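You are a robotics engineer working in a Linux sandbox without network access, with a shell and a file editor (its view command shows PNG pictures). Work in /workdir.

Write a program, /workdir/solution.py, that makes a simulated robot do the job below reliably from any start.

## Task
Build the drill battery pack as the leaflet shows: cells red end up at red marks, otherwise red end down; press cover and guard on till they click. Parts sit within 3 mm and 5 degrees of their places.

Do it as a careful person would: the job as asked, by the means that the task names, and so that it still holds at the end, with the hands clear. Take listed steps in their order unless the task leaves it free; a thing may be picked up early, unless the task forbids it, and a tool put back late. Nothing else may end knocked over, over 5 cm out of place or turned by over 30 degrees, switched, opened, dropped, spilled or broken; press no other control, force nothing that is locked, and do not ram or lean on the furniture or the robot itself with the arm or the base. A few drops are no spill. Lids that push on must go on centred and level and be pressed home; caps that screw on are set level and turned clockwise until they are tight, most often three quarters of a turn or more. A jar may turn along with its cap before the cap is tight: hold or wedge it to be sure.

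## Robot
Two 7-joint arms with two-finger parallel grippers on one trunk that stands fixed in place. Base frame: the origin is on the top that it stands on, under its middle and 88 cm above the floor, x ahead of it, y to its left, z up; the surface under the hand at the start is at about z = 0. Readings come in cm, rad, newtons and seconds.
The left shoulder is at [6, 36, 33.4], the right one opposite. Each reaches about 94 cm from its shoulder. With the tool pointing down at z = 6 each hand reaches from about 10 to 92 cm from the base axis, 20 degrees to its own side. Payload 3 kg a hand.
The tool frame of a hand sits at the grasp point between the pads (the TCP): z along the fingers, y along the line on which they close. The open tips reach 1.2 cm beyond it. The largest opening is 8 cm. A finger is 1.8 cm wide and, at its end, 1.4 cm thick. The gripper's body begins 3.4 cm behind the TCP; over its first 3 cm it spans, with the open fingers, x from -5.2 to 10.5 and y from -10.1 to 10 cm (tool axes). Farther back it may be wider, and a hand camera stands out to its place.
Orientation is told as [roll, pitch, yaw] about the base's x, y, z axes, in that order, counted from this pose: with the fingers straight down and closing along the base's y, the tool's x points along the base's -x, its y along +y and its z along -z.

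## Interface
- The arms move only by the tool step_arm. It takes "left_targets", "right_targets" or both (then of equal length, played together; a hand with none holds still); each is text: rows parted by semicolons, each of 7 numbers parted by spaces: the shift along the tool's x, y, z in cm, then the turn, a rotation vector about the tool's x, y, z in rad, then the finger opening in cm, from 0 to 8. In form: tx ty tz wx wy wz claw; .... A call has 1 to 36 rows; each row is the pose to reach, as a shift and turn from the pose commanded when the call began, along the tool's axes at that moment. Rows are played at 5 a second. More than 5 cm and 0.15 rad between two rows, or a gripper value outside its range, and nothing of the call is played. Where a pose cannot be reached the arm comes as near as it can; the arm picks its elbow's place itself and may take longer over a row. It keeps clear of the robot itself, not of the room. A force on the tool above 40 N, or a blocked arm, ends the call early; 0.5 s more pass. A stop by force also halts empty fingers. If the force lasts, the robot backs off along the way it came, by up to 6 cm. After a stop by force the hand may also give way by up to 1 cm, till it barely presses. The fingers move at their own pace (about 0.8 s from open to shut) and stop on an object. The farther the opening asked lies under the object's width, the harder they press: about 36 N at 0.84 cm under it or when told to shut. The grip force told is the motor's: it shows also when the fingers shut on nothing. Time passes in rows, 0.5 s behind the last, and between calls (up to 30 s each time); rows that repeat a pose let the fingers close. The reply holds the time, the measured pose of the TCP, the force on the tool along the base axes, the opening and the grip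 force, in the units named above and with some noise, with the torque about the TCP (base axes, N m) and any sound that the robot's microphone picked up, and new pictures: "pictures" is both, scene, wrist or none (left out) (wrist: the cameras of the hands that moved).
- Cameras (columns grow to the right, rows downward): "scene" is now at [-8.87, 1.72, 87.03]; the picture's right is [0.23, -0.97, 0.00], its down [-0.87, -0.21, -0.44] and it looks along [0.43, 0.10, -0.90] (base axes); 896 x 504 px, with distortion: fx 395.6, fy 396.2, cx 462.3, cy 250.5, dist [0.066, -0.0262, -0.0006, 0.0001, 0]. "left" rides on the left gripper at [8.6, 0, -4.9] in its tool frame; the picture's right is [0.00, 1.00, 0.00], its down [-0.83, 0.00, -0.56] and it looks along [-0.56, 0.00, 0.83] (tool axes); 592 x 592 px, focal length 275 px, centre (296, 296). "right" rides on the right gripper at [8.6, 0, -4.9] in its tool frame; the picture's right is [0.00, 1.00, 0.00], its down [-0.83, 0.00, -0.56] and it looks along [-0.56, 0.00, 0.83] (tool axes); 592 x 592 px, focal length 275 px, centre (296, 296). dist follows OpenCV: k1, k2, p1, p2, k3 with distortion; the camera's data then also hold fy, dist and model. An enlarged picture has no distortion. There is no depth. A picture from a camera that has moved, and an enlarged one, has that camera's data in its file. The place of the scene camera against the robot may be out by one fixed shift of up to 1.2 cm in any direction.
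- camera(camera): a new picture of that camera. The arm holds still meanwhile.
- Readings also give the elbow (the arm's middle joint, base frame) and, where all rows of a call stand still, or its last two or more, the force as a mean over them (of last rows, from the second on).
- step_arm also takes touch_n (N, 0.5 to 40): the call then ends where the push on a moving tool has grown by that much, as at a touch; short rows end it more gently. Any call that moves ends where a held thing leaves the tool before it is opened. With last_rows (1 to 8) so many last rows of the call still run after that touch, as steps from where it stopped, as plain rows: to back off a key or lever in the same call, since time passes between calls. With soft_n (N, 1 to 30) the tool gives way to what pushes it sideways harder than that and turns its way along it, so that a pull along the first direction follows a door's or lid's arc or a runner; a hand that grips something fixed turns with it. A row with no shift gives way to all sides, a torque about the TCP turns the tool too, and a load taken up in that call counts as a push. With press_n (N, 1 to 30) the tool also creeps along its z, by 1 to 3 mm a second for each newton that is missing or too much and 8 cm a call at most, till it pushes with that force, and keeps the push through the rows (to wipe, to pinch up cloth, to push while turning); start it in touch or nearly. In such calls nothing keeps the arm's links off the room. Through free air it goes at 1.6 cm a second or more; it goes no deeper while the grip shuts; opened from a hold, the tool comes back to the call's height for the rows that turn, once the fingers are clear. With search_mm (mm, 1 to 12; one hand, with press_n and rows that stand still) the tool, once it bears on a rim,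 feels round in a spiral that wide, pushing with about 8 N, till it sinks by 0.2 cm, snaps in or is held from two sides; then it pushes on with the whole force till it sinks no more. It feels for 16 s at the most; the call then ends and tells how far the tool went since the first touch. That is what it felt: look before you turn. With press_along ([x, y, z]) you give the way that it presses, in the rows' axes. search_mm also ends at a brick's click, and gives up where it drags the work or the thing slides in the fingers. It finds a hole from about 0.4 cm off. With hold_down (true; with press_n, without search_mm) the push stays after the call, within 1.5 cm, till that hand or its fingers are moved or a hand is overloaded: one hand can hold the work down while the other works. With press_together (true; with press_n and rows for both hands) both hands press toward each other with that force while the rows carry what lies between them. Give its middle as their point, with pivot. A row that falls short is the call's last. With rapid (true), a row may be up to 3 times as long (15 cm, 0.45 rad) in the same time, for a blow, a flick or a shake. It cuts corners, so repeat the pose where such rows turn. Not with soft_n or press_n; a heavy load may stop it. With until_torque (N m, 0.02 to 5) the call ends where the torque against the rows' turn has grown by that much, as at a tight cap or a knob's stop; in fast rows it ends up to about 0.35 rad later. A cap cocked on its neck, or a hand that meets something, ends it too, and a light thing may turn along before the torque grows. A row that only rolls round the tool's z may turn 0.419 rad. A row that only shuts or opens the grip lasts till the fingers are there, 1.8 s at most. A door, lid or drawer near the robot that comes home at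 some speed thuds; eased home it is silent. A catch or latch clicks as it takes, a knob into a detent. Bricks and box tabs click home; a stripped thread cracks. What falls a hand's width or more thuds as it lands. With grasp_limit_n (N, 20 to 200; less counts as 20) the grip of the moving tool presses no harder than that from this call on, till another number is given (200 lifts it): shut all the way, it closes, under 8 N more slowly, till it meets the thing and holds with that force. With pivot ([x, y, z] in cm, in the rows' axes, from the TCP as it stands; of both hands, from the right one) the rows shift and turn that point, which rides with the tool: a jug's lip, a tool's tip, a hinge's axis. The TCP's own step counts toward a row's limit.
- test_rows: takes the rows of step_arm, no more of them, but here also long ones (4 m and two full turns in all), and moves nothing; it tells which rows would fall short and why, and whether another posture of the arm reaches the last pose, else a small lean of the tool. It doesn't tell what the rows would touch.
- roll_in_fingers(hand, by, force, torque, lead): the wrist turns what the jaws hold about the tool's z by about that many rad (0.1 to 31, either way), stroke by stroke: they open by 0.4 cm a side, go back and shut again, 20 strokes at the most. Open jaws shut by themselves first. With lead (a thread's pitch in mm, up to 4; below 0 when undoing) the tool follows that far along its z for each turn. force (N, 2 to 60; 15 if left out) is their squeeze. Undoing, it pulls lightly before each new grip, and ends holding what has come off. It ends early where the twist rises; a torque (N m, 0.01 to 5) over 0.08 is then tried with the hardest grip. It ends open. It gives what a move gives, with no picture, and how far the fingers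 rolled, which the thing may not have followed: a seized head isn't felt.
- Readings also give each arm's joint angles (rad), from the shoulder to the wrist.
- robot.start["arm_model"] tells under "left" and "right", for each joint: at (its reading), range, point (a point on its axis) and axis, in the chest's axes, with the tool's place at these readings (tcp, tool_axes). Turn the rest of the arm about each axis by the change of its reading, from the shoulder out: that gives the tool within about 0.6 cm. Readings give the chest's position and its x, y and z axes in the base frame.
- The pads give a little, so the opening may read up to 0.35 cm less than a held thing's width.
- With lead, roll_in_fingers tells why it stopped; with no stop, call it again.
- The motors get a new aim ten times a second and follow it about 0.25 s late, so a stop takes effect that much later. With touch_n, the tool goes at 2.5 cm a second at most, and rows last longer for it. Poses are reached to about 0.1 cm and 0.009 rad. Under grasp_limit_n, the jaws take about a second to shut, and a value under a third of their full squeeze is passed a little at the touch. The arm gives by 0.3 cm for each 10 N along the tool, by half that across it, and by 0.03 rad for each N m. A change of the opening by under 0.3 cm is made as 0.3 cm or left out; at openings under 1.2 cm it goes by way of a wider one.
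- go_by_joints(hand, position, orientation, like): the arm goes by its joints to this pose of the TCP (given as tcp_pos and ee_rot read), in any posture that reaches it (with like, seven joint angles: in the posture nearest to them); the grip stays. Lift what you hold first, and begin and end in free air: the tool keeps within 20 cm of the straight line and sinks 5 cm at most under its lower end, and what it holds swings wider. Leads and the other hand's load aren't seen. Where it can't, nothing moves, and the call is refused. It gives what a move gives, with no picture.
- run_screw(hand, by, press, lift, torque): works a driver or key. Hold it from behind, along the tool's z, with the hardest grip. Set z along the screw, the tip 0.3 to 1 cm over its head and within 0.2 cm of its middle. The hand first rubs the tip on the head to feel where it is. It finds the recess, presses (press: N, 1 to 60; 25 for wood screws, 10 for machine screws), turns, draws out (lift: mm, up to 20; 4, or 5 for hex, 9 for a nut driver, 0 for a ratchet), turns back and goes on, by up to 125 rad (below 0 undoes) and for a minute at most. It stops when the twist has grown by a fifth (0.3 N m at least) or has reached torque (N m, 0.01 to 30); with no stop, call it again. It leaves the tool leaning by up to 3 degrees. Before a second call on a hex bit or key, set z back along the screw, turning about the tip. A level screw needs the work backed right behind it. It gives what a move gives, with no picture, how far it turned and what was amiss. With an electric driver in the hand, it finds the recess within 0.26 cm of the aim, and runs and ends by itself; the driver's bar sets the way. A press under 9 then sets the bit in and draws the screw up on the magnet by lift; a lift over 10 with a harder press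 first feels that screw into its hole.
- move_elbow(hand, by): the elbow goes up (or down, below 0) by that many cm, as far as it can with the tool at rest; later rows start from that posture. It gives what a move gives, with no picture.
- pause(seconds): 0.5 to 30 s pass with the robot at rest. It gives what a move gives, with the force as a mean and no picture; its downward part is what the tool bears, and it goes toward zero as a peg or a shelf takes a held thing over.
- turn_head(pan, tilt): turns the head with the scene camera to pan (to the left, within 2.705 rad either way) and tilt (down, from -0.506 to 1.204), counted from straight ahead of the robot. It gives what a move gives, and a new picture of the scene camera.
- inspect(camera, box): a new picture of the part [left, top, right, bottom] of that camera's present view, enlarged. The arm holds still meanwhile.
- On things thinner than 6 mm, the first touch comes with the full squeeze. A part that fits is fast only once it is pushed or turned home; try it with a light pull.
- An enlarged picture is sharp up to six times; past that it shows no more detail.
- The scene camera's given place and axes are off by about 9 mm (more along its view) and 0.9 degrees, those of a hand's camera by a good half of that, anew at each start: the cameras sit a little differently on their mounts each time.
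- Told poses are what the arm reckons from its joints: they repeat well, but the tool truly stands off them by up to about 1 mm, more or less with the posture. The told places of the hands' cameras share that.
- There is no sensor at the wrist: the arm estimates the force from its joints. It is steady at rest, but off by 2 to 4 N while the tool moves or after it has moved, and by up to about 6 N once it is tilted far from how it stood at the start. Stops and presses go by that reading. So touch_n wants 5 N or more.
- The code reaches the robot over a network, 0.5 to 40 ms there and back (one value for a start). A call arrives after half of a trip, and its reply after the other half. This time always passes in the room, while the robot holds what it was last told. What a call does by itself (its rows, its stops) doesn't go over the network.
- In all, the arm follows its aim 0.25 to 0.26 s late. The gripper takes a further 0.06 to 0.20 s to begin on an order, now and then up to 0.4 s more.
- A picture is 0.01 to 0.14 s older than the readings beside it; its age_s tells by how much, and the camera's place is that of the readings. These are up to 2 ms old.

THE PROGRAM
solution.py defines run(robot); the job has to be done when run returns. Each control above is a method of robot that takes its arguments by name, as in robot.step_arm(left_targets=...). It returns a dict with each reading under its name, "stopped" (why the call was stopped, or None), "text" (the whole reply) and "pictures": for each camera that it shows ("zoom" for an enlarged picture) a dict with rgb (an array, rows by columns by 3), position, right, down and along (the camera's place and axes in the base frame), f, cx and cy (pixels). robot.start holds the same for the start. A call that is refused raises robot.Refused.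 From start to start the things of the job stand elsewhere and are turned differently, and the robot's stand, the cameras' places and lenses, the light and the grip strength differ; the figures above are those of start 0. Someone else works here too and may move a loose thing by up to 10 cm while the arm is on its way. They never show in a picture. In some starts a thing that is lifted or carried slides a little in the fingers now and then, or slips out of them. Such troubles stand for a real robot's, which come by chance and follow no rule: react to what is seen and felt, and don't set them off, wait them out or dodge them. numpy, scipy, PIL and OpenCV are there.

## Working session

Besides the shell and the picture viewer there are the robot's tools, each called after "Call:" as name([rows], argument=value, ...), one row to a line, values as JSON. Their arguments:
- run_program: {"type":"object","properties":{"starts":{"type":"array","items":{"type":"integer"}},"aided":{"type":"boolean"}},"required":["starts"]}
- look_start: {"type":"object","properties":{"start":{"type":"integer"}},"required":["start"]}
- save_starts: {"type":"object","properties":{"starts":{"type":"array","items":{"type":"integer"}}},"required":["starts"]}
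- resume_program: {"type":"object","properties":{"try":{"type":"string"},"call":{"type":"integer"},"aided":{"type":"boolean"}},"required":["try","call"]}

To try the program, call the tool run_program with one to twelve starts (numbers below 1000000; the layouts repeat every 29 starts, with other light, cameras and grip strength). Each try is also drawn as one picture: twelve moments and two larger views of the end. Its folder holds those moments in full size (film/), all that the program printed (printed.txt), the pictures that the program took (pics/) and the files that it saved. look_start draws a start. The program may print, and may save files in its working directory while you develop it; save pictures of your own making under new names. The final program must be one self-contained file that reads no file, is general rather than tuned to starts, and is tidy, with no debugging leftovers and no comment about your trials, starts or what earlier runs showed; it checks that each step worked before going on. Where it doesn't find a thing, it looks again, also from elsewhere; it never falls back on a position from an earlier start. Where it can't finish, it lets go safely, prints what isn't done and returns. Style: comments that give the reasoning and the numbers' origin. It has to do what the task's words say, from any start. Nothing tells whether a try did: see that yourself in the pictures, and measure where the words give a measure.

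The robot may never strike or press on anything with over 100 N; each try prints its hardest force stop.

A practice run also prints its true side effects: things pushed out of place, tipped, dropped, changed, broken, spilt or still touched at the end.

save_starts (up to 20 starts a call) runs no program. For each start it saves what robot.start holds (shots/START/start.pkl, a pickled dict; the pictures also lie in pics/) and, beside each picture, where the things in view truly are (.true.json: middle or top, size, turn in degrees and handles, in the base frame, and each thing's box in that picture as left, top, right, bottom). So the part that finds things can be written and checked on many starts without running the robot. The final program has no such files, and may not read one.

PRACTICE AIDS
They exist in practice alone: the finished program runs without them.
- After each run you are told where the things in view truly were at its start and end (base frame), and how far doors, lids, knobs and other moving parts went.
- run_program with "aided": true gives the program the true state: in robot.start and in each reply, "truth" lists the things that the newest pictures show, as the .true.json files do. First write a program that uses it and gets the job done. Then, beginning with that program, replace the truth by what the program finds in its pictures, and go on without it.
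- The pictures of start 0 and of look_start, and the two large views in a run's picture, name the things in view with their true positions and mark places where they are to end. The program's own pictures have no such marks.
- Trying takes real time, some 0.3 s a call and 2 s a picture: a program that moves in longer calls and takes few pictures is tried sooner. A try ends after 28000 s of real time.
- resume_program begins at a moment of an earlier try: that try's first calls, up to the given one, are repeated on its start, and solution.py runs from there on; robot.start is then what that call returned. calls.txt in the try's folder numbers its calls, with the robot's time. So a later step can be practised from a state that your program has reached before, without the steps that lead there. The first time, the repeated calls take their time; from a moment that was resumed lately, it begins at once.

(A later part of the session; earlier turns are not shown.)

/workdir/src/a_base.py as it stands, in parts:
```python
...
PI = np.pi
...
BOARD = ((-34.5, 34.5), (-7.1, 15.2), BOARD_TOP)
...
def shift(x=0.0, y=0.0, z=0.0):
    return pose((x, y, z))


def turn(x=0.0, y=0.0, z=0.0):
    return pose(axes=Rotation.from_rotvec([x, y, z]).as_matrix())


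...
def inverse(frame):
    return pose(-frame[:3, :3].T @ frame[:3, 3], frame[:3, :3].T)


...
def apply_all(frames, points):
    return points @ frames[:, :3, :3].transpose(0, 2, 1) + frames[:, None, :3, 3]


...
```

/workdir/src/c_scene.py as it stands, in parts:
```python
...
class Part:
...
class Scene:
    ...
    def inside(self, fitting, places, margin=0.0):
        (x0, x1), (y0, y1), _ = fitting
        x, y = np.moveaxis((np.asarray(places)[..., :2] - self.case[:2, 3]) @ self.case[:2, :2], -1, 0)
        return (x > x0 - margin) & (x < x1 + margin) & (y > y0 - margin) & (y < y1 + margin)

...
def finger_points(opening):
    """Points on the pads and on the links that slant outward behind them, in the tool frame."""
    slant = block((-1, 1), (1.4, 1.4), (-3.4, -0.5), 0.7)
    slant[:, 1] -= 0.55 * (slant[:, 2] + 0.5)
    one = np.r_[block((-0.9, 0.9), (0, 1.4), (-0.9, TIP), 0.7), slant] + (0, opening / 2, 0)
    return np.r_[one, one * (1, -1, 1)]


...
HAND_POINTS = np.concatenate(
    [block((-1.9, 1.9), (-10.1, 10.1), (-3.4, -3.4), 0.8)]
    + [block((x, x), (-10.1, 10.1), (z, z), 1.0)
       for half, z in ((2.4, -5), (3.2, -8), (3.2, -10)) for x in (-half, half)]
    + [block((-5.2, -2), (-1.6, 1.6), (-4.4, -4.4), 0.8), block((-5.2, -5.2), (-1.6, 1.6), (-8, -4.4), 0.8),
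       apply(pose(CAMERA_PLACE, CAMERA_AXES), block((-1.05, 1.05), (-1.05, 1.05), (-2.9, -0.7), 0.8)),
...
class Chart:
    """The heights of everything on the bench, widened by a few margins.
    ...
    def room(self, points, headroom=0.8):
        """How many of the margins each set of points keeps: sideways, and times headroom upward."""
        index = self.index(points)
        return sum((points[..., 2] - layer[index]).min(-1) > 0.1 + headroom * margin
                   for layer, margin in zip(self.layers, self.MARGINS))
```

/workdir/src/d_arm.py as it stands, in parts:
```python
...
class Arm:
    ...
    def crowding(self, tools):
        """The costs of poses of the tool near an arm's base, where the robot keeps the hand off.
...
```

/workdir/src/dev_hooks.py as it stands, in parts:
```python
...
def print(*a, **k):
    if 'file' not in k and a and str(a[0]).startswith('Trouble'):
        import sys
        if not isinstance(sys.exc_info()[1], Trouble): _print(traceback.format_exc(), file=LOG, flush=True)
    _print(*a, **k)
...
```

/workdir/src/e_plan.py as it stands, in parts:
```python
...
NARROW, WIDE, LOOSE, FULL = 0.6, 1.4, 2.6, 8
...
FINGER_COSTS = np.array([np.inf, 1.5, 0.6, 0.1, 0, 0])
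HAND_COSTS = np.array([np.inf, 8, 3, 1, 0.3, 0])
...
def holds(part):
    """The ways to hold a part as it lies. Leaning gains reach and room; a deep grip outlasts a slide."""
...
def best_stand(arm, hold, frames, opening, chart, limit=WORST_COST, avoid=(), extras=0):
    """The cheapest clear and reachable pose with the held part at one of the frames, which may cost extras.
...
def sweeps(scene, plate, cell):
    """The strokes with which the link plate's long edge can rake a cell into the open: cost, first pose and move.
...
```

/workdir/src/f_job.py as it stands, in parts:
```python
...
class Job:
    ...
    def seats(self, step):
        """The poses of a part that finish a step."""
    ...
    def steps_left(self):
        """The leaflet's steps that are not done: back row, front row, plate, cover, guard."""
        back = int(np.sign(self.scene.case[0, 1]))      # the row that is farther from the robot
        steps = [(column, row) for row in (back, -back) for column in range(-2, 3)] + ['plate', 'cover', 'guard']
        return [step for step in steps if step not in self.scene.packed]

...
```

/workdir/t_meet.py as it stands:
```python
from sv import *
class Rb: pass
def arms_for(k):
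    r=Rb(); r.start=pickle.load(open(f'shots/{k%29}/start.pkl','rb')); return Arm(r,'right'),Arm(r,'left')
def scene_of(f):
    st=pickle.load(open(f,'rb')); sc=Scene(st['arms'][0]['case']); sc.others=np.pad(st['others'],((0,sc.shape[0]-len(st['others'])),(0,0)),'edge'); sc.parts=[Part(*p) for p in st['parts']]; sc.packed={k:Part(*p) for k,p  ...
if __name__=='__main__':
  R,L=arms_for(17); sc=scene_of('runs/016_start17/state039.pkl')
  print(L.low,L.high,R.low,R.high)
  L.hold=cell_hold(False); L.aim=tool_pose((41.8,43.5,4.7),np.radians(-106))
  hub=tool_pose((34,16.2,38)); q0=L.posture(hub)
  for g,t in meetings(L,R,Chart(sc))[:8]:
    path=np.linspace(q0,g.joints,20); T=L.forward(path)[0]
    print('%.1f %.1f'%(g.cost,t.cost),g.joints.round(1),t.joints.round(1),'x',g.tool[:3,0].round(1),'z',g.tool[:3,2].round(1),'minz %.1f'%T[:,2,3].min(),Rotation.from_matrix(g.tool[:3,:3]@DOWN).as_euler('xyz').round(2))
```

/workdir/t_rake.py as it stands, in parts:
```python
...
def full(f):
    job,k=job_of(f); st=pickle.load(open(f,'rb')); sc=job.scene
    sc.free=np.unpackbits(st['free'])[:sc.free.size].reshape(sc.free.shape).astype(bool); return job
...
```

```bash
cd /workdir && for d in $(ls -t /tmp/bash_jobs.*/ | head -8); do echo == $d; tail -20 /tmp/bash_jobs.*/$d/stdout | cut -c1-260 | head -20; done 2>/dev/null | grep -v '^ ' | grep -n 'state\|^351\|^306\|^199\|None' | head -30; sed -n 1,400p src/d_arm.py | grep -n "def crowding" -A32
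```

```text
3:runs/041_start234/state070.pkl 2 The pack is built. 68s hubs 7
4:runs/042_start265/state040.pkl 4 The pack is built. 101s hubs 7
5:runs/042_start267/state040.pkl 6 The pack is built. 33s hubs 6
6:runs/041_start240/state065.pkl 8 The pack is built. 26s hubs 7
7:runs/042_start271/state058.pkl 10 The pack is built. 58s hubs 12
8:runs/042_start273/state040.pkl 12 The pack is built. 83s hubs 10
9:runs/043_start304/state039.pkl 14 The pack is built. 139s hubs 8
10:runs/043_start306/state040.pkl 16 The pack is built. 27s hubs 6
11:runs/043_start308/state040.pkl 18 The pack is built. 49s hubs 5
12:runs/043_start310/state068.pkl 20 The pack is built. 114s hubs 10
13:runs/043_start312/state039.pkl 22 The pack is built. 97s hubs 5
14:runs/043_start314/state040.pkl 24 The pack is built. 85s hubs 6
15:runs/042_start287/state058.pkl 26 The pack is built. 104s hubs 8
16:runs/041_start260/state039.pkl 28 The pack is built. 127s hubs 7
123:    def crowding(self, tools):
124-        """The costs of poses of the tool near an arm's base, where the robot keeps the hand off.
125-
126-        By test_rows, the top of a hanging hand stays 29 from the axis of its own base and the rest
127-        of it 10. From the other base the forearm stays 22.5 and the hand 12. Each bound costs about 4.
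128-        """
129-        own, other = self.pivots[0, :2], self.pivots[0, :2] * (1, -1)
130-        hand, top = apply_all(tools, HAND_POINTS)[..., :2], apply_all(tools, HAND_TOP)[..., :2]
131-        forearm = own + np.linspace(0.7, 1, 7)[:, None] * (top - own)
132-        gaps = np.array([np.linalg.norm(points - base, axis=2).min(1)
133-                         for points, base in ((top, own), (hand, own), (forearm, other), (hand, other))]).T
134-        costs = np.maximum(2 - (gaps - (29, 10, 22.5, 12)) / (1.5, 0.75, 1, 1), 0) ** 2
135-        return costs.sum(1) * hanging(tools)
136-
137-    def porch(self, tool):
138-        """A low pose moved out to 24 from the nearer base, where the hand can rise past that arm's shoulder."""
139-        away = (tool[:3, 3] - abs(self.pivots[0]) * (1, np.sign(tool[1, 3]), 1)) * (1, 1, 0)
140-        return shift(*unit(away) * max(24 - length(away), 0)) @ tool if tool[2, 3] < 24 else tool
141-
142-    def posture(self, goal, near=None, chart=None):
143-        """The easiest posture for a pose, near a given one and clear of what the chart shows, or None."""
144-        choice = self.postures(goal)
145-        costs = self.strain(choice) + (0 if near is None else 3 * ((choice - near) ** 2).sum(1))
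146-        choice = choice[np.argsort(costs)[:30]]
147-        if chart and len(choice):
148-            choice = choice[chart.room(self.link_points(choice)) > 1]
149-        return choice[0] if len(choice) else None
150-
151-    def descent(self, goal, chart, limit):
152-        """The strain of coming straight down to a pose and, if that is under the limit, a posture to begin from.
153-
154-        The way can be harder on the arm than its end. The arm follows it with the least motion, so
155-        it cannot be counted on to flip its wrist over, or to turn any joint by over 0.8 rad in 7 cm.
```

View /workdir/tmp/a.png

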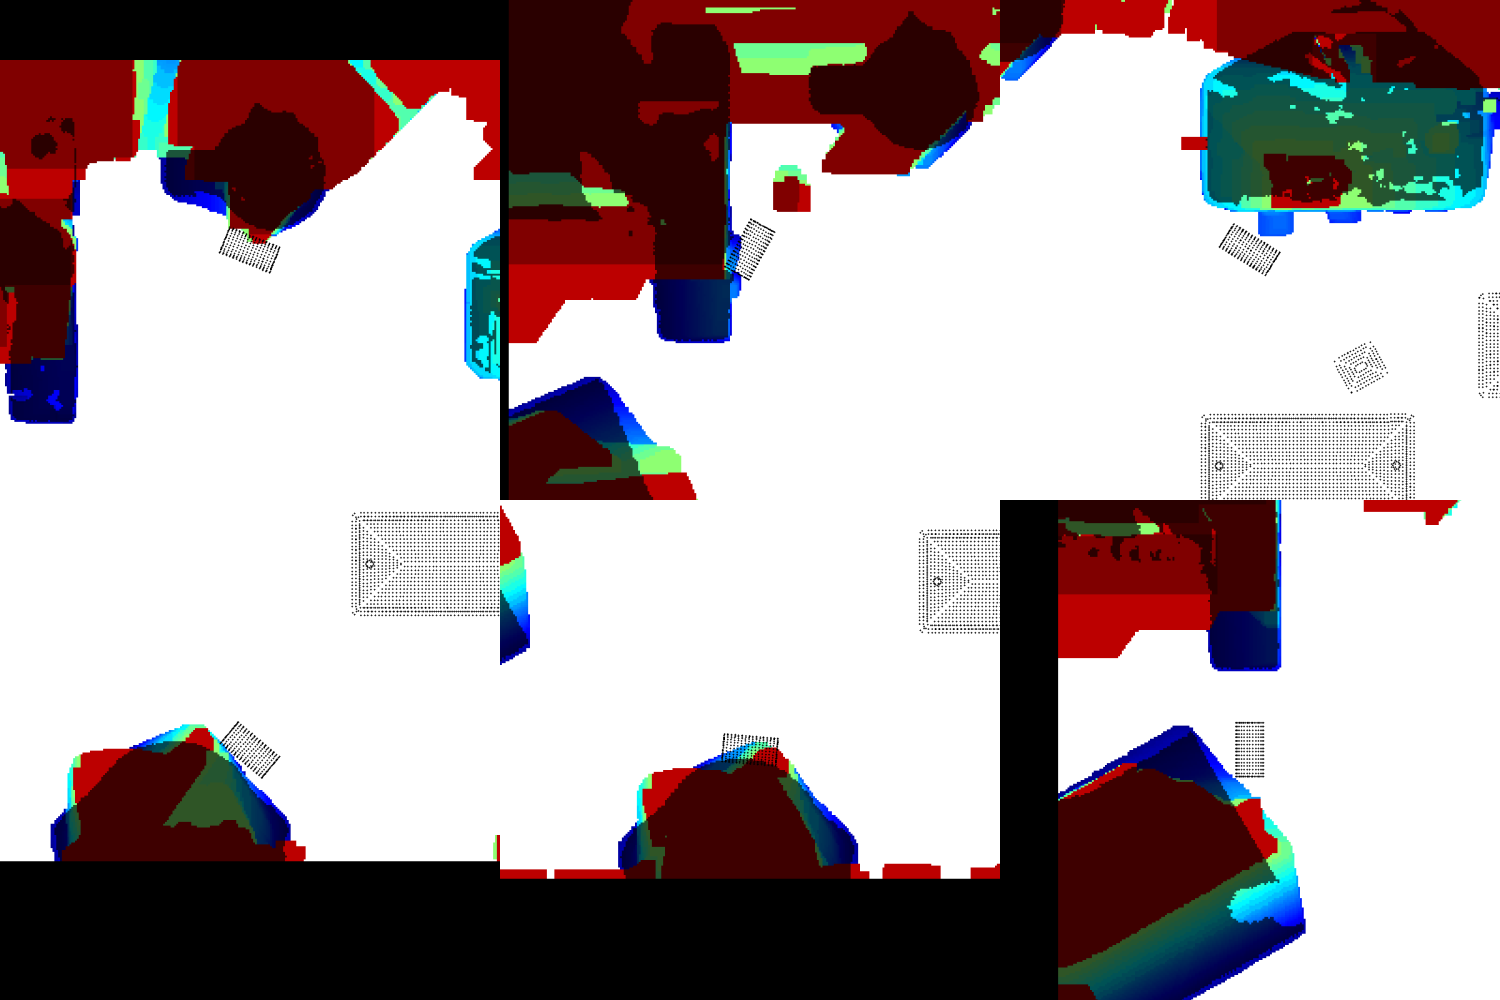

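```bash
cd /workdir && cat > t_rake2.py <<'E'
from t_rake import *
def why(f,*xyh):
    job=full(f if not f.isdigit() else f'tmp/st/start{f}/state.pkl'); sc=job.scene
    cells=[p for p in sc.parts if p.kind=='cell']
    if xyh:
        for st in job.steps_left()[:len(cells)-1]: sc.parts.remove(cells.pop()); sc.packed[st]=Part('cell',job.seats(st)[0])
        x,y,h=xyh; cells[0].frame=shift(x,y,1.1+.9*sc.inside(BOARD,np.array([x,y])))@turn(z=np.radians(h))@turn(y=PI/2)
    plate=[p for p in sc.parts if p.kind=='plate'][0]
    S=sweeps(sc,plate,cells[0]); chart=Chart(sc,[plate])
    for c,start,move in S[:6]:
        print('stroke %.1f'%c,start[:3,3].round(1),start[:3,0].round(2),move.round(1))
        if not np.isfinite(c): continue
        for arm in job.arms:
            rows=[]
            for hold in holds(plate):
                if hold.gap!=WIDE: continue
                tools=np.array([shift(*s*move)@start@inverse(hold.frame) for s in np.linspace(0,1,6)])
                f_=FINGER_COSTS[chart.room(apply_all(tools,finger_points(hold.width)),0)].max(); h_=HAND_COSTS[chart.room(apply_all(tools,HAND_POINTS))].max(); cr=arm.crowding(tools).max()
                rows.append((f_+h_+cr+hold.cost,f_,h_,round(cr,1),hold,tools))
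            rows.sort(key=lambda r:r[0])
            for r in rows[:2]:
                st=[best_stand(arm,r[4],[t@r[4].frame],r[4].width,chart).cost for t in r[5]]
                print('   ',arm.side,'%.1f'%r[0],r[1:4],np.round(st,1),'z',r[5][0][:3,2].round(2),'x',r[5][0][:3,0].round(2))
for arg in sys.argv[1:]: why(*[a if i==0 else float(a) for i,a in enumerate(arg.split(','))])
E
time python t_rake2.py 351 runs/043_start312/state039.pkl,14.3,35.1,90
```

```text
stroke 3.5 [53.9 46.6  1.1] [-0.97  0.26  0.  ] [ -3.  -11.1   0. ]
    right inf (np.float64(0.0), np.float64(inf), np.float64(0.0)) [inf inf inf inf inf inf] z [ 0.  0. -1.] x [ 0.97 -0.26  0.  ]
    right inf (np.float64(0.0), np.float64(inf), np.float64(0.0)) [inf inf inf inf inf inf] z [ 0.  0. -1.] x [0.26 0.97 0.  ]
    left inf (np.float64(0.0), np.float64(inf), np.float64(0.0)) [inf inf inf inf inf  4.] z [ 0.  0. -1.] x [ 0.97 -0.26  0.  ]
    left inf (np.float64(0.0), np.float64(inf), np.float64(0.0)) [inf inf inf inf inf 1.1] z [ 0.  0. -1.] x [0.26 0.97 0.  ]
stroke 5.7 [52.  45.1  1.1] [-1.  0.  0.] [ -0.  -12.5   0. ]
    right 2.7 (np.float64(0.0), np.float64(1.0), np.float64(0.0)) [inf inf inf inf 2.  0.6] z [ 0.61 -0.   -0.8 ] x [ 0.8  -0.    0.61]
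    right 4.1 (np.float64(0.0), np.float64(3.0), np.float64(0.0)) [inf inf inf inf 3.  1.2] z [ 0.51 -0.   -0.86] x [-0.86  0.   -0.51]
    left 3.2 (np.float64(0.0), np.float64(1.0), np.float64(0.5)) [inf inf inf inf inf inf] z [ 0.61 -0.   -0.8 ] x [ 0.8  -0.    0.61]
    left 4.1 (np.float64(0.0), np.float64(3.0), np.float64(0.0)) [inf inf inf inf inf inf] z [ 0.51 -0.   -0.86] x [-0.86  0.   -0.51]
stroke 6.6 [50.6 34.2  1.1] [-0.97  0.26  0.  ] [ 2.8 10.6  0. ]
    right inf (np.float64(0.0), np.float64(inf), np.float64(0.0)) [inf inf inf inf inf inf] z [ 0.  0. -1.] x [ 0.97 -0.26  0.  ]
    right inf (np.float64(0.0), np.float64(inf), np.float64(0.0)) [inf inf inf inf inf inf] z [ 0.  0. -1.] x [0.26 0.97 0.  ]
    left inf (np.float64(0.0), np.float64(inf), np.float64(0.0)) [4.  4.6 inf inf inf inf] z [ 0.  0. -1.] x [ 0.97 -0.26  0.  ]
    left inf (np.float64(0.0), np.float64(inf), np.float64(0.0)) [0.4 inf inf inf inf inf] z [ 0.  0. -1.] x [0.26 0.97 0.  ]
stroke 7.4 [52.  32.3  1.1] [-1.  0.  0.] [ 0.  10.5  0. ]
    right 1.8 (np.float64(0.0), np.float64(1.0), np.float64(0.0)) [1.4 2.3 inf inf inf inf] z [ 0.43 -0.   -0.9 ] x [ 0.9  -0.    0.43]
    right 1.8 (np.float64(0.0), np.float64(1.0), np.float64(0.0)) [1.2 2.1 inf inf inf inf] z [ 0.43 -0.   -0.9 ] x [-0.9   0.   -0.43]
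    left 1.8 (np.float64(0.0), np.float64(1.0), np.float64(0.0)) [inf inf inf inf 7.2 7.2] z [ 0.43 -0.   -0.9 ] x [ 0.9  -0.    0.43]
    left 1.8 (np.float64(0.0), np.float64(1.0), np.float64(0.0)) [inf inf inf inf inf 5.6] z [ 0.43 -0.   -0.9 ] x [-0.9   0.   -0.43]
stroke 8.2 [50.  43.   1.1] [-0.97 -0.26  0.  ] [  3.8 -14.    0. ]
    right inf (np.float64(0.0), np.float64(inf), np.float64(0.0)) [inf inf inf inf inf inf] z [ 0.  0. -1.] x [0.97 0.26 0.  ]
    right inf (np.float64(0.0), np.float64(inf), np.float64(0.0)) [inf inf inf inf inf inf] z [ 0.  0. -1.] x [-0.26  0.97  0.  ]
    left inf (np.float64(0.0), np.float64(inf), np.float64(0.0)) [0.2 0.5 inf inf inf inf] z [ 0.  0. -1.] x [0.97 0.26 0.  ]
    left inf (np.float64(0.0), np.float64(inf), np.float64(0.0)) [0.1 1.1 inf inf 3.1 6.4] z [ 0.  0. -1.] x [-0.26  0.97  0.  ]
stroke 8.4 [54.1 27.7  1.1] [-0.97 -0.26  0.  ] [-3.4 12.6  0. ]
    right inf (np.float64(0.0), np.float64(inf), np.float64(0.0)) [inf inf inf inf inf inf] z [ 0.  0. -1.] x [0.97 0.26 0.  ]
    right inf (np.float64(0.0), np.float64(inf), np.float64(0.0)) [inf inf inf inf inf inf] z [ 0.  0. -1.] x [-0.26  0.97  0.  ]
    left inf (np.float64(0.0), np.float64(inf), np.float64(0.0)) [inf inf inf inf inf 0.5] z [ 0.  0. -1.] x [0.97 0.26 0.  ]
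    left inf (np.float64(0.0), np.float64(inf), np.float64(0.0)) [inf 1.1 inf inf inf 1.1] z [ 0.  0. -1.] x [-0.26  0.97  0.  ]
stroke 4.8 [21.6 44.5  1.2] [ 1. -0.  0.] [ -0.  -17.5   0. ]
    right inf (np.float64(0.0), np.float64(inf), np.float64(97.7)) [ inf  inf  inf  inf  inf 29.1] z [ 0.  0. -1.] x [-1.  0.  0.]
    right inf (np.float64(0.0), np.float64(inf), np.float64(94.7)) [inf inf inf inf inf inf] z [ 0.  0. -1.] x [-0. -1.  0.]
    left inf (np.float64(0.0), np.float64(inf), np.float64(117.8)) [inf inf inf inf inf inf] z [ 0.  0. -1.] x [-1.  0.  0.]
    left inf (np.float64(0.0), np.float64(inf), np.float64(104.1)) [inf inf inf inf inf inf] z [ 0.  0. -1.] x [-0. -1.  0.]
stroke 5.5 [21.6 28.7  1.2] [1. 0. 0.] [ 0.  17.5  0. ]
    right inf (np.float64(0.0), np.float64(inf), np.float64(100.2)) [inf inf inf inf inf inf] z [ 0.  0. -1.] x [-1.  0.  0.]
    right inf (np.float64(0.0), np.float64(inf), np.float64(94.0)) [inf inf inf inf inf inf] z [ 0.  0. -1.] x [-0. -1.  0.]
    left inf (np.float64(0.0), np.float64(inf), np.float64(118.7)) [inf inf inf inf inf inf] z [ 0.  0. -1.] x [-1.  0.  0.]
    left inf (np.float64(0.0), np.float64(inf), np.float64(104.9)) [inf inf inf inf inf inf] z [ 0.  0. -1.] x [-0. -1.  0.]
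stroke inf [ 8.2 28.7  1.2] [-1.  0.  0.] [0. 0. 0.]
stroke inf [21.8 30.5  1.2] [0.97 0.26 0.  ] [-0.  0.  0.]
stroke inf [10.1 27.3  1.2] [-0.97 -0.26  0.  ] [-0.  0.  0.]
stroke inf [22.8 32.6  1.2] [0.87 0.5  0.  ] [-0.  0.  0.]
real	0m6.502s
user	0m7.102s
sys	0m0.223s
```

```bash
cd /workdir && mkdir -p bak/src_rake && cp src/*.py bak/src_rake/ && cp bak/src_run045/*.py src/ && for k in 199 306 351; do echo == $k; timeout 180 python t_dry.py -v $k 2>&1 | grep -v swing | head -14; done; cat t_roll.py; cat t_why2.py
```

```text
== 199
== 306
  TROUBLE no hand can take the cell from [28.  55.8 48. ] to [42.9 53.7 35.1] z[ 0.4  -0.4  -0.83] x[ 0.58 -0.58  0.56] [-0.6 -0.5 -0.1  2.4  0.6  1.2  1.5]
  TROUBLE no hand can take the cell from [42.9 53.7 35.1] to [42.9 53.7 35.1] z[ 0.4  -0.4  -0.83] x[ 0.58 -0.58  0.56] [-0.6 -0.5 -0.1  2.4  0.6  1.2  1.5]
  TROUBLE no hand can take the cell from [42.9 53.7 35.1] to [42.9 53.7 35.1] z[ 0.4  -0.4  -0.83] x[ 0.58 -0.58  0.56] [-0.6 -0.5 -0.1  2.4  0.6  1.2  1.5]
  TROUBLE no hand can take the cell from [42.9 53.7 35.1] to [42.9 53.7 35.1] z[ 0.4  -0.4  -0.83] x[ 0.58 -0.58  0.56] [-0.6 -0.5 -0.1  2.4  0.6  1.2  1.5]
== 351
  TROUBLE no hand can take the cell from [ 28.  -55.8  48. ] to [42.9 35.6 35.1] z[ 0.4   0.4  -0.83] x[0.58 0.58 0.56] [ 1.2  0.5 -0.1  1.3 -0.2  0.8 -2.7]
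  TROUBLE no hand can take the cell from [42.9 35.6 35.1] to [42.9 35.6 35.1] z[ 0.4   0.4  -0.83] x[0.58 0.58 0.56] [ 1.2  0.5 -0.1  1.3 -0.2  0.8 -2.7]
  TROUBLE no hand can take the cell from [42.9 35.6 35.1] to [42.9 35.6 35.1] z[ 0.4   0.4  -0.83] x[0.58 0.58 0.56] [ 1.2  0.5 -0.1  1.3 -0.2  0.8 -2.7]
# Monte-Carlo: the last cell rolls until it meets something; can the step be done (dry run)? t_roll.py seed seconds
from t_dry import *
files=[f for f in sorted(glob.glob('runs/04[125]_*/state0*.pkl')) if int(f[-7:-4])<48]
Job.look_down_on=lambda s,p: None
def case(f,sub):
    rng=np.random.default_rng(sub)
    job,k=job_of(f); sc=job.scene
    P=sc.places; sc.others[(P[...,0]<10)&(abs(P[...,1])<24)&(sc.others>20)]=0
    steps=job.steps_left(); cells=[p for p in sc.parts if p.kind=='cell']
    for st in steps[:9]:
        sc.parts.remove(cells.pop()); sc.packed[st]=Part('cell',job.seats(st)[0])
    part=cells[0]; ch=Chart(sc,[part]); S=skin('cell',.5)
    def at(xy,a):
        R=shift(*xy)@turn(z=a)@turn(x=PI/2); pts=apply(R,S); return shift(z=CELL_R+BOARD_TOP*sc.inside(BOARD,pts).any())@R
    def free(fr): return ch.room(apply(fr,S)+(0,0,.75),0)>=1
    for _ in range(200):
        xy=sc.case[:2,3]+(rng.uniform(0,14),rng.uniform(-10,34)); a=rng.uniform(0,2*PI)
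        if not free(at(xy,a)): continue
        d=np.array([np.cos(a),np.sin(a)]); n=0; b=a
        while n<300:
            for db in (0,.05,-.05,.1,-.1):
                if free(at(xy+.1*d,b+db)) and abs(b+db-a)<.8: xy=xy+.1*d; b+=db; break
            else: break
            n+=1
        if 20<n<300 and xy[0]>8: break
    else: return
    part.frame=at(xy,b); fr=part.frame.copy()
    LOGS.clear(); t0=time.time(); ok=True; C=[]
    fe0=Job.fetch; job.fetch=lambda r:(C.append('%.1f%s'%(r.cost,'E'*(r.pick.hold.width>4))),fe0(job,r))[1]
    sh0=Job.shove; job.shove=lambda *a:(C.append('shove'),sh0(job,*a))[1]
    try: job.do(steps[9])
    except Trouble as e: ok=False
    print('OK  ' if ok else 'FAIL',f[5:17],sub,'y%.0f'%sc.case[1,3],fr[:3,3].round(1),'axis',fr[:2,2].round(1),C,'%.0fs'%(time.time()-t0),[l[:40] for l in LOGS[:1]] if not ok else '',flush=True)
if __name__=='__main__':
    rng=np.random.default_rng(int(sys.argv[1])); T=time.time()+float(sys.argv[2])
    while time.time()<T: case(files[rng.integers(len(files))],int(rng.integers(1e6)))
# t_why2.py K x y : best options for the part near x,y, with the room of each piece of the hand
from t_plan import *
N=np.cumsum([0]+[len(block((-1.9, 1.9), (-10.1, 10.1), (-3.4, -3.4), 0.8))])
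def pieces():
    P=HAND_POINTS; cam=(P[:,0]>3.3)&(P[:,2]>-10); box=(P[:,0]<-1.95)&(abs(P[:,1])<1.7)&(P[:,2]>-8.1)&(P[:,0]!=-2.4)&(P[:,0]!=-3.2); fl=P[:,2]<-10.1
    return dict(cam=P[cam],box=P[box],flange=P[fl],body=P[~cam&~box&~fl])
def why(sc,part,arms,top=14):
    ch=Chart(sc); rows=[]; PC=pieces()
    for h in holds(part):
        fr,ex=alike(part,h); tools=np.array(fr)@inverse(h.frame)
        f=ch.room(apply_all(tools,finger_points(h.opening)),0); R={n:ch.room(apply_all(tools,p)) for n,p in PC.items()}
        for k in range(len(tools)):
            r=[int(R[n][k]) for n in PC]
            rows.append((h.cost+ex[k]+min(FINGER_COSTS[f[k]],20)+min(HAND_COSTS[min(r)],20)+10*sum(x==0 for x in r),h,tools[k],f[k],r,ex[k]))
    rows.sort(key=lambda r:r[0]); n=0
    for c,h,t,f,r,ex in rows[:400]:
        out=[]
        for a in arms:
            j=a.posture(t); out.append('%s crowd %.1f strain %s link %s'%(a.side[0],a.crowding(t[None])[0],None if j is None else round(float(a.strain(j[None])[0]),1),None if j is None else ch.room(a.link_points(j[None]))[0]))
        if t[2,2]>0: continue
        print('%.1f hold %.1f+%.1f gap %.1f'%(c,h.cost,ex,h.gap),t[:3,3].round(1),'z',t[:3,2].round(2),'x',t[:3,0].round(1),'fing',f,dict(zip(PC,r)),' | '.join(out)); n+=1
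        if n>=top: break
if __name__=='__main__':
    k=sys.argv[1]; sc=scene_of(f'tmp/st/start{k}/state.pkl' if k.isdigit() else k); x,y=map(float,sys.argv[2:4]); arms=arms_for(int(k if k.isdigit() else k.split('start')[1].split('/')[0]))
    part=min(sc.parts,key=lambda p:length(p.frame[:2,3]-(x,y)))
    if len(sys.argv)>4: sc.parts=[part]
    why(sc,part,arms)
```

```bash
cd /workdir && sed -n 540,700p src/f_job.py
```

```text
            raise Trouble(f'the {part.kind} sits askew')

    # -- the steps

    def fetch(self, route):
        """Takes a route's part into the hand that is to set it down, and returns that arm."""
        _, part, pick, place = route
        self.avoid.append((pick.arm.side, pick.tool))
        self.grasp(pick.arm, part, self.reach(part, pick))
        self.draw_out(pick.arm)
        if place.arm is not pick.arm:
            self.hand_over(pick.arm)
        self.avoid.pop()
        return place.arm

    def plan(self, scene, parts, step, limit=WORST_COST):
        """The best route for a step, or None; and the free spots, if it first leads to one of those.

        Only the guard is easier to take for such a detour, as any grip will do for it then.
        """
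        direct = best_route(self.arms, scene, parts, self.seats(step), self.avoid, limit)
        limit = (direct.cost if direct else limit) - DETOUR_COST
        if limit > 0 and (step == 'guard' or not direct):
            spots = free_spots(self.arms, scene, parts[0])
            aside = best_route(self.arms, scene, parts, spots, self.avoid, limit, exact=False)
            if aside:
                return aside._replace(cost=aside.cost + DETOUR_COST), spots
        return direct, None

    def plan_shove(self, parts, step):
        """The shove that opens the best route for a step, or None."""
        best, limit = None, WORST_COST
        for part in parts:
            frame = part.frame
            for stand, move in shoves(self.arms, self.scene, part, self.avoid):
                part.frame = shift(*move) @ frame
                route, _ = self.plan(self.scene, [part], step, limit - stand.cost)
                part.frame = frame
                if route:
                    best, limit = (part, stand, move), stand.cost + route.cost
        return best

    def move_out(self, part, spots, limit=WORST_COST):
        """Takes a part to one of the spots, if that costs less than the limit."""
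        route = best_route(self.arms, self.scene, [part], spots, self.avoid, limit, exact=False)
        if route:
            self.set_aside(self.fetch(route), spots)

    def free_tucked(self):
        """Moves out what lies under something, for the hand needs the room over the empty case to draw it back."""
        chart = Chart(self.scene, self.scene.parts)
        for part in self.scene.parts:
            points = apply(part.frame, skin(part.kind, 0.8))
            if headroom(points, points[:, 2].max() + 2, chart) < 3 and not self.scene.inside(JIG, part.frame[:3, 3]):
                self.move_out(part, free_spots(self.arms, self.scene, part, anyhow=True))

    def free_guard(self):
        """Moves the guard to an open spot beforehand, if the covered pack would stand in the hand's way."""
        for guard in [part for part in self.scene.parts if part.kind == 'guard']:
            later = copy(self.scene)
            later.packed = {**later.packed, 'cover': Part('cover', self.seats('cover')[0])}
            spots = free_spots(self.arms, later, guard)
            later.parts = [guard]
            route, _ = self.plan(later, [guard], 'guard')
            self.move_out(guard, spots, (route.cost if route else WORST_COST) - DETOUR_COST - 1)    # it has to gain 1

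    def do(self, step):
        """Puts one part into the pack. One that lies awkwardly is first shoved aside or set down better."""
        kind = 'cell' if step in self.red_up else step
        for _ in range(5):
            parts = [part for part in self.scene.parts if part.kind == kind]
            if not parts:
                raise Lost(f'there is no {kind} to be seen')
            # What lies on the pack is in the way, so it comes first.
            parts = [part for part in parts if self.scene.inside(JIG, part.frame[:3, 3], -1)] or parts
            route, spots = self.plan(self.scene, parts, step)
            for part in parts:
                if not route:
                    self.look_down_on(part)
                    route, spots = self.plan(self.scene, [part], step)
            shove = not route and self.plan_shove(parts, step)      # the last resort, for the part may only turn
            if shove:
                self.shove(*shove)
            elif not route:
                raise Lost(f'no hand can take the {kind}')
            elif spots:
                self.set_aside(self.fetch(route), spots)
            else:
                return self.fit_in(self.fetch(route), step)
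        raise Trouble(f'the {kind} cannot be brought to the pack')

    def steps_left(self):
        """The leaflet's steps that are not done: back row, front row, plate, cover, guard."""
        back = int(np.sign(self.scene.case[0, 1]))      # the row that is farther from the robot
        steps = [(column, row) for row in (back, -back) for column in range(-2, 3)] + ['plate', 'cover', 'guard']
        return [step for step in steps if step not in self.scene.packed]

    def build(self):
        """Works through the steps. After a trouble, what is held is put down and what is lost is looked for."""
        failures, lost = 0, False
        for _ in range(60):                             # the 13 steps, with plenty of repeats
            try:
                if not self.scene:
                    self.survey(2 * failures)
                for arm in self.arms:
                    if arm.load:
                        self.set_aside(arm, free_spots(self.arms, self.scene, arm.load, anyhow=True))
                if lost:
                    self.look_again(failures)
                    lost = False
                if not self.scene.packed and failures < 4:
                    self.free_tucked()
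                if self.steps_left()[0] == 'plate':
                    if self.check_cells() or self.steps_left()[0] != 'plate':
                        raise Lost('a cell is not in its pocket as marked')
                    if failures < 4:
                        self.free_guard()
                self.do(self.steps_left()[0])
                failures = 0
            except Exception as trouble:                # a refused call, or a picture that upsets a fit, counts too
                failures, lost = failures + 1, bool(self.scene) and (lost or type(trouble) is not Trouble)
                print(f'Trouble: {trouble}.')
            if failures == 8 or self.scene and not self.steps_left():
                break

    def withdraw(self, arm):
        """Leaves the hand empty and clear. A part that is still held goes down on whatever is under it."""
        try:
            if arm.load:
                start = arm.aim
                self.lower(arm, at_height(start, TIP))
                self.let_go(arm, start, WIDE)
            self.park(arm)
        except (Trouble, self.robot.Refused) as trouble:
            print(f'Trouble: {trouble}.')

    def report(self):
        if not self.scene:
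            return 'Not done: the whole pack.'
        left = self.steps_left()
        cells = sum(step in self.red_up for step in left)
        missing = ([f'{cells} of the cells'] * (cells > 0) + [f'the {step}' for step in left[cells:]]
                   + [f"the {kind}'s click" for kind in self.unclicked])
        return f"Not done: {', '.join(missing)}." if missing else 'The pack is built.'


def run(robot):
    job = Job(robot)
    job.build()
    for arm in job.arms:
        job.withdraw(arm)
    print(job.report())
```

```bash
cd /workdir && grep -n "def carve" -B2 -A62 src/c_scene.py; grep -n "^class Chart" -A62 src/c_scene.py; grep -n "def look_down_on" -A24 src/f_job.py; grep -n "def visit" -A24 src/f_job.py; grep -n "def look_again" -A26 src/f_job.py; grep -n "_VIEW" src/*.py | head
```

```text
236-        self.parts += [Part(kind, frame) for frame, _ in sorted(fits, key=lambda fit: -fit[1])[:count]]
237-
238:    def carve(self, views):
239-        """Marks as free all the air that a camera has looked through, onto bare wood or a known part."""
240-        board = apply(at_height(self.case, BOARD_TOP), block(*BOARD[:2], (0, 0), 1))
241-        around = apply(at_height(self.case, 0), block(*np.add(BOARD[:2], (-6, 6)), (0, 0), 1))
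242-        if self.hues is None:                           # most of the board, and of the strip round it, is bare
243-            self.hues = [np.median(np.concatenate([view.read(view.hue(), spots) for view in views]), axis=0)
244-                         for spots in (around[~self.inside(BOARD, around, 1)], board[~self.inside(TRAY, board)])]
245-        for view in views:
246-            clear = bare_wood(view, view.region(board) > 0, *self.hues)
247-            for part in self.parts:
248-                for prism in SHAPES[part.kind]:
249-                    clear |= (view.region(hull_points(prism, part.frame)) > 0) & (view.layer(prism[5]) > 0.3)
250-            # The majority decides: specks and seams are no things, and blurred edges are no wood.
251-            clear = cv2.medianBlur(np.uint8(clear), 5) * np.uint8(view.open_part())
252-            for z, free in zip(self.LEVELS, self.free):
253-                free |= view.to_grid(clear, CORNER, self.GRAIN, self.shape, z) > 0
254-        tops = np.r_[0, self.LEVELS[:0:-1]]             # by the highest level that is filled, counted from above
255-        heights = np.where(self.free.all(0), 0, tops[np.argmin(self.free[::-1], axis=0)])
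256-        # What fills the top level counts as shoulder high. If it is 6 broad and at the back, it is a tall
257-        # machine, and stays one when later views pare it down.
258-        broad = cv2.morphologyEx(np.uint8(~self.free[-1]), cv2.MORPH_OPEN, np.ones((41, 41)))
259-        self.tall = self.tall | (broad * self.places[..., 0] > FAR_SIDE - 3)
260-        heights = np.where(self.free[-1], heights, np.where(self.tall, 99, 33))
261-        # Needles are no things either. The rest grows by a grain, as blur lets each view carve a little too much.
262-        self.others = cv2.dilate(cv2.erode(np.float32(heights), np.ones((5, 5))), np.ones((7, 7)))
263-
264-
265-@lru_cache(maxsize=None)
266-def skin(kind, gap):
267-    """Points all over a part's faces, about gap apart."""
268-    rings = []
269-    for x, half, radius, low, high, _ in SHAPES[kind]:
270-        walls = [(0, z) for z in np.linspace(low, high, int((high - low) / gap) + 2)]
271-        for inset, z in walls + list(product(np.arange(0, min(half), gap), (low, high))):
272-            rings.append(rounded_box((x, 0), np.subtract(half, inset), max(radius - inset, 0), z, '', gap)[0])
273-    return np.concatenate(rings)
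274-
275-
276-def finger_points(opening):
277-    """Points on the pads and on the links that slant outward behind them, in the tool frame."""
278-    slant = block((-1, 1), (1.4, 1.4), (-3.4, -0.5), 0.7)
279-    slant[:, 1] -= 0.55 * (slant[:, 2] + 0.5)
280-    one = np.r_[block((-0.9, 0.9), (0, 1.4), (-0.9, TIP), 0.7), slant] + (0, opening / 2, 0)
281-    return np.r_[one, one * (1, -1, 1)]
282-
283-
284-# The rest of the hand, measured in the other hand's pictures and by touch: the body's underside
285-# and walls, the box on its back, the camera on its bracket, and the flange.
286-HAND_POINTS = np.concatenate(
287-    [block((-1.9, 1.9), (-10.1, 10.1), (-3.4, -3.4), 0.8)]
288-    + [block((x, x), (-10.1, 10.1), (z, z), 1.0)
289-       for half, z in ((2.4, -5), (3.2, -8), (3.2, -10)) for x in (-half, half)]
290-    + [block((-5.2, -2), (-1.6, 1.6), (-4.4, -4.4), 0.8), block((-5.2, -5.2), (-1.6, 1.6), (-8, -4.4), 0.8),
291-       apply(pose(CAMERA_PLACE, CAMERA_AXES), block((-1.05, 1.05), (-1.05, 1.05), (-2.9, -0.7), 0.8)),
292-       block((3, 8), (0, 0), (-6, -6))]
293-    + [rounded_box((0, 0), (r, r), r, z, '', 1.5)[0] for r, z in ((4.5, -10.3), (8, -12.5), (8, -15))])
294-
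295-
296-class Chart:
297-    """The heights of everything on the bench, widened by a few margins.
298-
299-    Nothing counts as open underneath, so a pose that is clear can be reached straight from above.
300-    """
296:class Chart:
297-    """The heights of everything on the bench, widened by a few margins.
298-
299-    Nothing counts as open underneath, so a pose that is clear can be reached straight from above.
300-    """
301-
302-    MARGINS = (0.15, 0.3, 0.6, 1.2, 2.1)
303-
304-    def __init__(self, scene, lifted=()):
305-        self.grain, heights = scene.GRAIN, scene.others.copy()
306-        for fitting in (BOARD, TRAY, JIG):
307-            heights = np.maximum(heights, np.float32(fitting[2] * scene.inside(fitting, scene.places)))
308-        self.shape = heights.shape
309-        lying = [part for part in scene.parts if part not in lifted]
310-        for part in [Part('case', scene.case), *scene.packed.values(), *lying]:
311-            points = apply(part.frame, skin(part.kind, 0.1))
312-            np.maximum.at(heights.reshape(-1), self.index(points), np.float32(points[:, 2]))
313-        self.layers = []
314-        for more in np.diff(self.MARGINS, prepend=0):
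315-            size = 2 * int(round(more / self.grain)) + 1
316-            heights = cv2.dilate(heights, cv2.getStructuringElement(cv2.MORPH_ELLIPSE, (size, size)))
317-            self.layers.append(heights.reshape(-1))
318-
319-    def index(self, points):
320-        cells = np.int32((points[..., :2] - CORNER) / self.grain + 0.5)
321-        rows, columns = self.shape
322-        return np.clip(cells[..., 0], 0, rows - 1) * columns + np.clip(cells[..., 1], 0, columns - 1)
323-
324-    def room(self, points, headroom=0.8):
325-        """How many of the margins each set of points keeps: sideways, and times headroom upward."""
326-        index = self.index(points)
327-        return sum((points[..., 2] - layer[index]).min(-1) > 0.1 + headroom * margin
328-                   for layer, margin in zip(self.layers, self.MARGINS))
261:    def look_down_on(self, part):
262-        """Looks at a part from high above it, which shows best how much room there is round it."""
263-        x, y = part.frame[:2, 3]
264-        eyes = spun(shift(min(x, FAR_SIDE - 8), y, 44) @ turn(x=PI), 8)
265-        tools = eyes @ inverse(pose(CAMERA_PLACE, CAMERA_AXES))
266-        tools = tools[apply_all(tools, HAND_TOP)[:, 0, 0] < FAR_SIDE - 10]      # the wrist stays off the machines
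267-        stand = bare_stand(self.arms, tools, 8, Chart(self.scene))
268-        if stand.arm:
269-            self.bring(stand)
270-            self.scene.carve([stand.arm.look()])
271-
272-    def find_held(self, viewer, holder):
273-        """Measures where the holder's part sits in its fingers, for it may have slid and tipped.
274-
275-        Returns whether the part could be made out.
276-        """
277-        kind, tool, held = holder.load.kind, holder.tool, holder.hold.frame
278-        points = apply(tool @ held, skin(kind, 0.8))
279-        view = viewer.look(np.r_[points + 1, points - (1, 1, 2)])
280-        reaches, axes = (0.6, 0.3, 0.15, 0.08), tool[:3, :3]
281-        if kind == 'guard':
282-            # It is too small to show how far it has tipped, so it only passes if it has not moved.
283-            # From so near, glare and shade may spoil its colour, so it may pass by its edges alone.
284-            spread = [0.15, 0.05, 0.15, 0.005, 0.01, 0.005]
285-            best = max((fit_part([view], kind, tool @ held, spread, reaches[1:], axes, coloured=coloured)
159:    def visit(self, arm, spot, origin, lift=0):
160-        """Goes to a looking place; returns whether it could."""
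161-        x, y, z, yaw, pitch = spot
162-        self.park(self.other(arm))
163-        try:
164-            self.travel(arm, tool_pose((origin[0] + x, origin[1] + y, z + lift), yaw, pitch))
165-        except Trouble:
166-            return False
167-        return True
168-
169-    def calibrate(self, arm, lift):
170-        """Finds the case, and from it the camera's mount and white balance. Returns the wide views taken.
171-
172-        The close-ups give the mount's place. Its roll shows best in the wide views, which lie far apart.
173-        """
174-        for spot in FIRST_LOOKS[arm.side]:
175-            if arm.case is None and self.visit(arm, spot, (0, 0), lift):
176-                first = arm.look()
177-                arm.case = find_case(first, (spot[0] - 6, spot[1]), 30)
178-        if arm.case is None:
179-            raise Trouble('the case is nowhere to be seen')
180-        sightings, misses = [], []
181-
182-        def sight(view):
183-            rough = find_case(view, arm.case[:2, 3], 10)
252:    def look_again(self, failures):
253-        """A new survey, a little higher each time. The second arm joins in if a part is missing or trouble lasts."""
254-        wrong = [] if 'plate' in self.scene.packed else self.check_cells()
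255-        views = []
256-        for arm in self.arms:
257-            views += self.look_around(arm, 2 * (failures - 1))
258-            if self.find_parts(views, wrong) and failures < 2:
259-                break
260-
261-    def look_down_on(self, part):
262-        """Looks at a part from high above it, which shows best how much room there is round it."""
263-        x, y = part.frame[:2, 3]
264-        eyes = spun(shift(min(x, FAR_SIDE - 8), y, 44) @ turn(x=PI), 8)
265-        tools = eyes @ inverse(pose(CAMERA_PLACE, CAMERA_AXES))
266-        tools = tools[apply_all(tools, HAND_TOP)[:, 0, 0] < FAR_SIDE - 10]      # the wrist stays off the machines
267-        stand = bare_stand(self.arms, tools, 8, Chart(self.scene))
268-        if stand.arm:
269-            self.bring(stand)
270-            self.scene.carve([stand.arm.look()])
271-
272-    def find_held(self, viewer, holder):
273-        """Measures where the holder's part sits in its fingers, for it may have slid and tipped.
274-
275-        Returns whether the part could be made out.
276-        """
277-        kind, tool, held = holder.load.kind, holder.tool, holder.hold.frame
278-        points = apply(tool @ held, skin(kind, 0.8))
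src/dev_drop.py:38:            for spot in WIDE_VIEWS[arm.side]:
src/f_job.py:21:WIDE_VIEWS = {'left': [(13, 24, 34, -PI, 0.1), (10, 34, 38, -0.7 * PI, 0.2), (8, 28, 36, 0, 0.4), (1, 27, 46, 0, 0.45)],
src/f_job.py:24:TOP_VIEW = (6, 0, 20, 0, 0.6)       # at this pitch the camera looks straight down
src/f_job.py:205:        return [arm.look() for spot in WIDE_VIEWS[arm.side] if self.visit(arm, spot, arm.case[:2, 3], lift)]
src/f_job.py:233:        if not self.visit(arm, TOP_VIEW, arm.case[:2, 3]):
```

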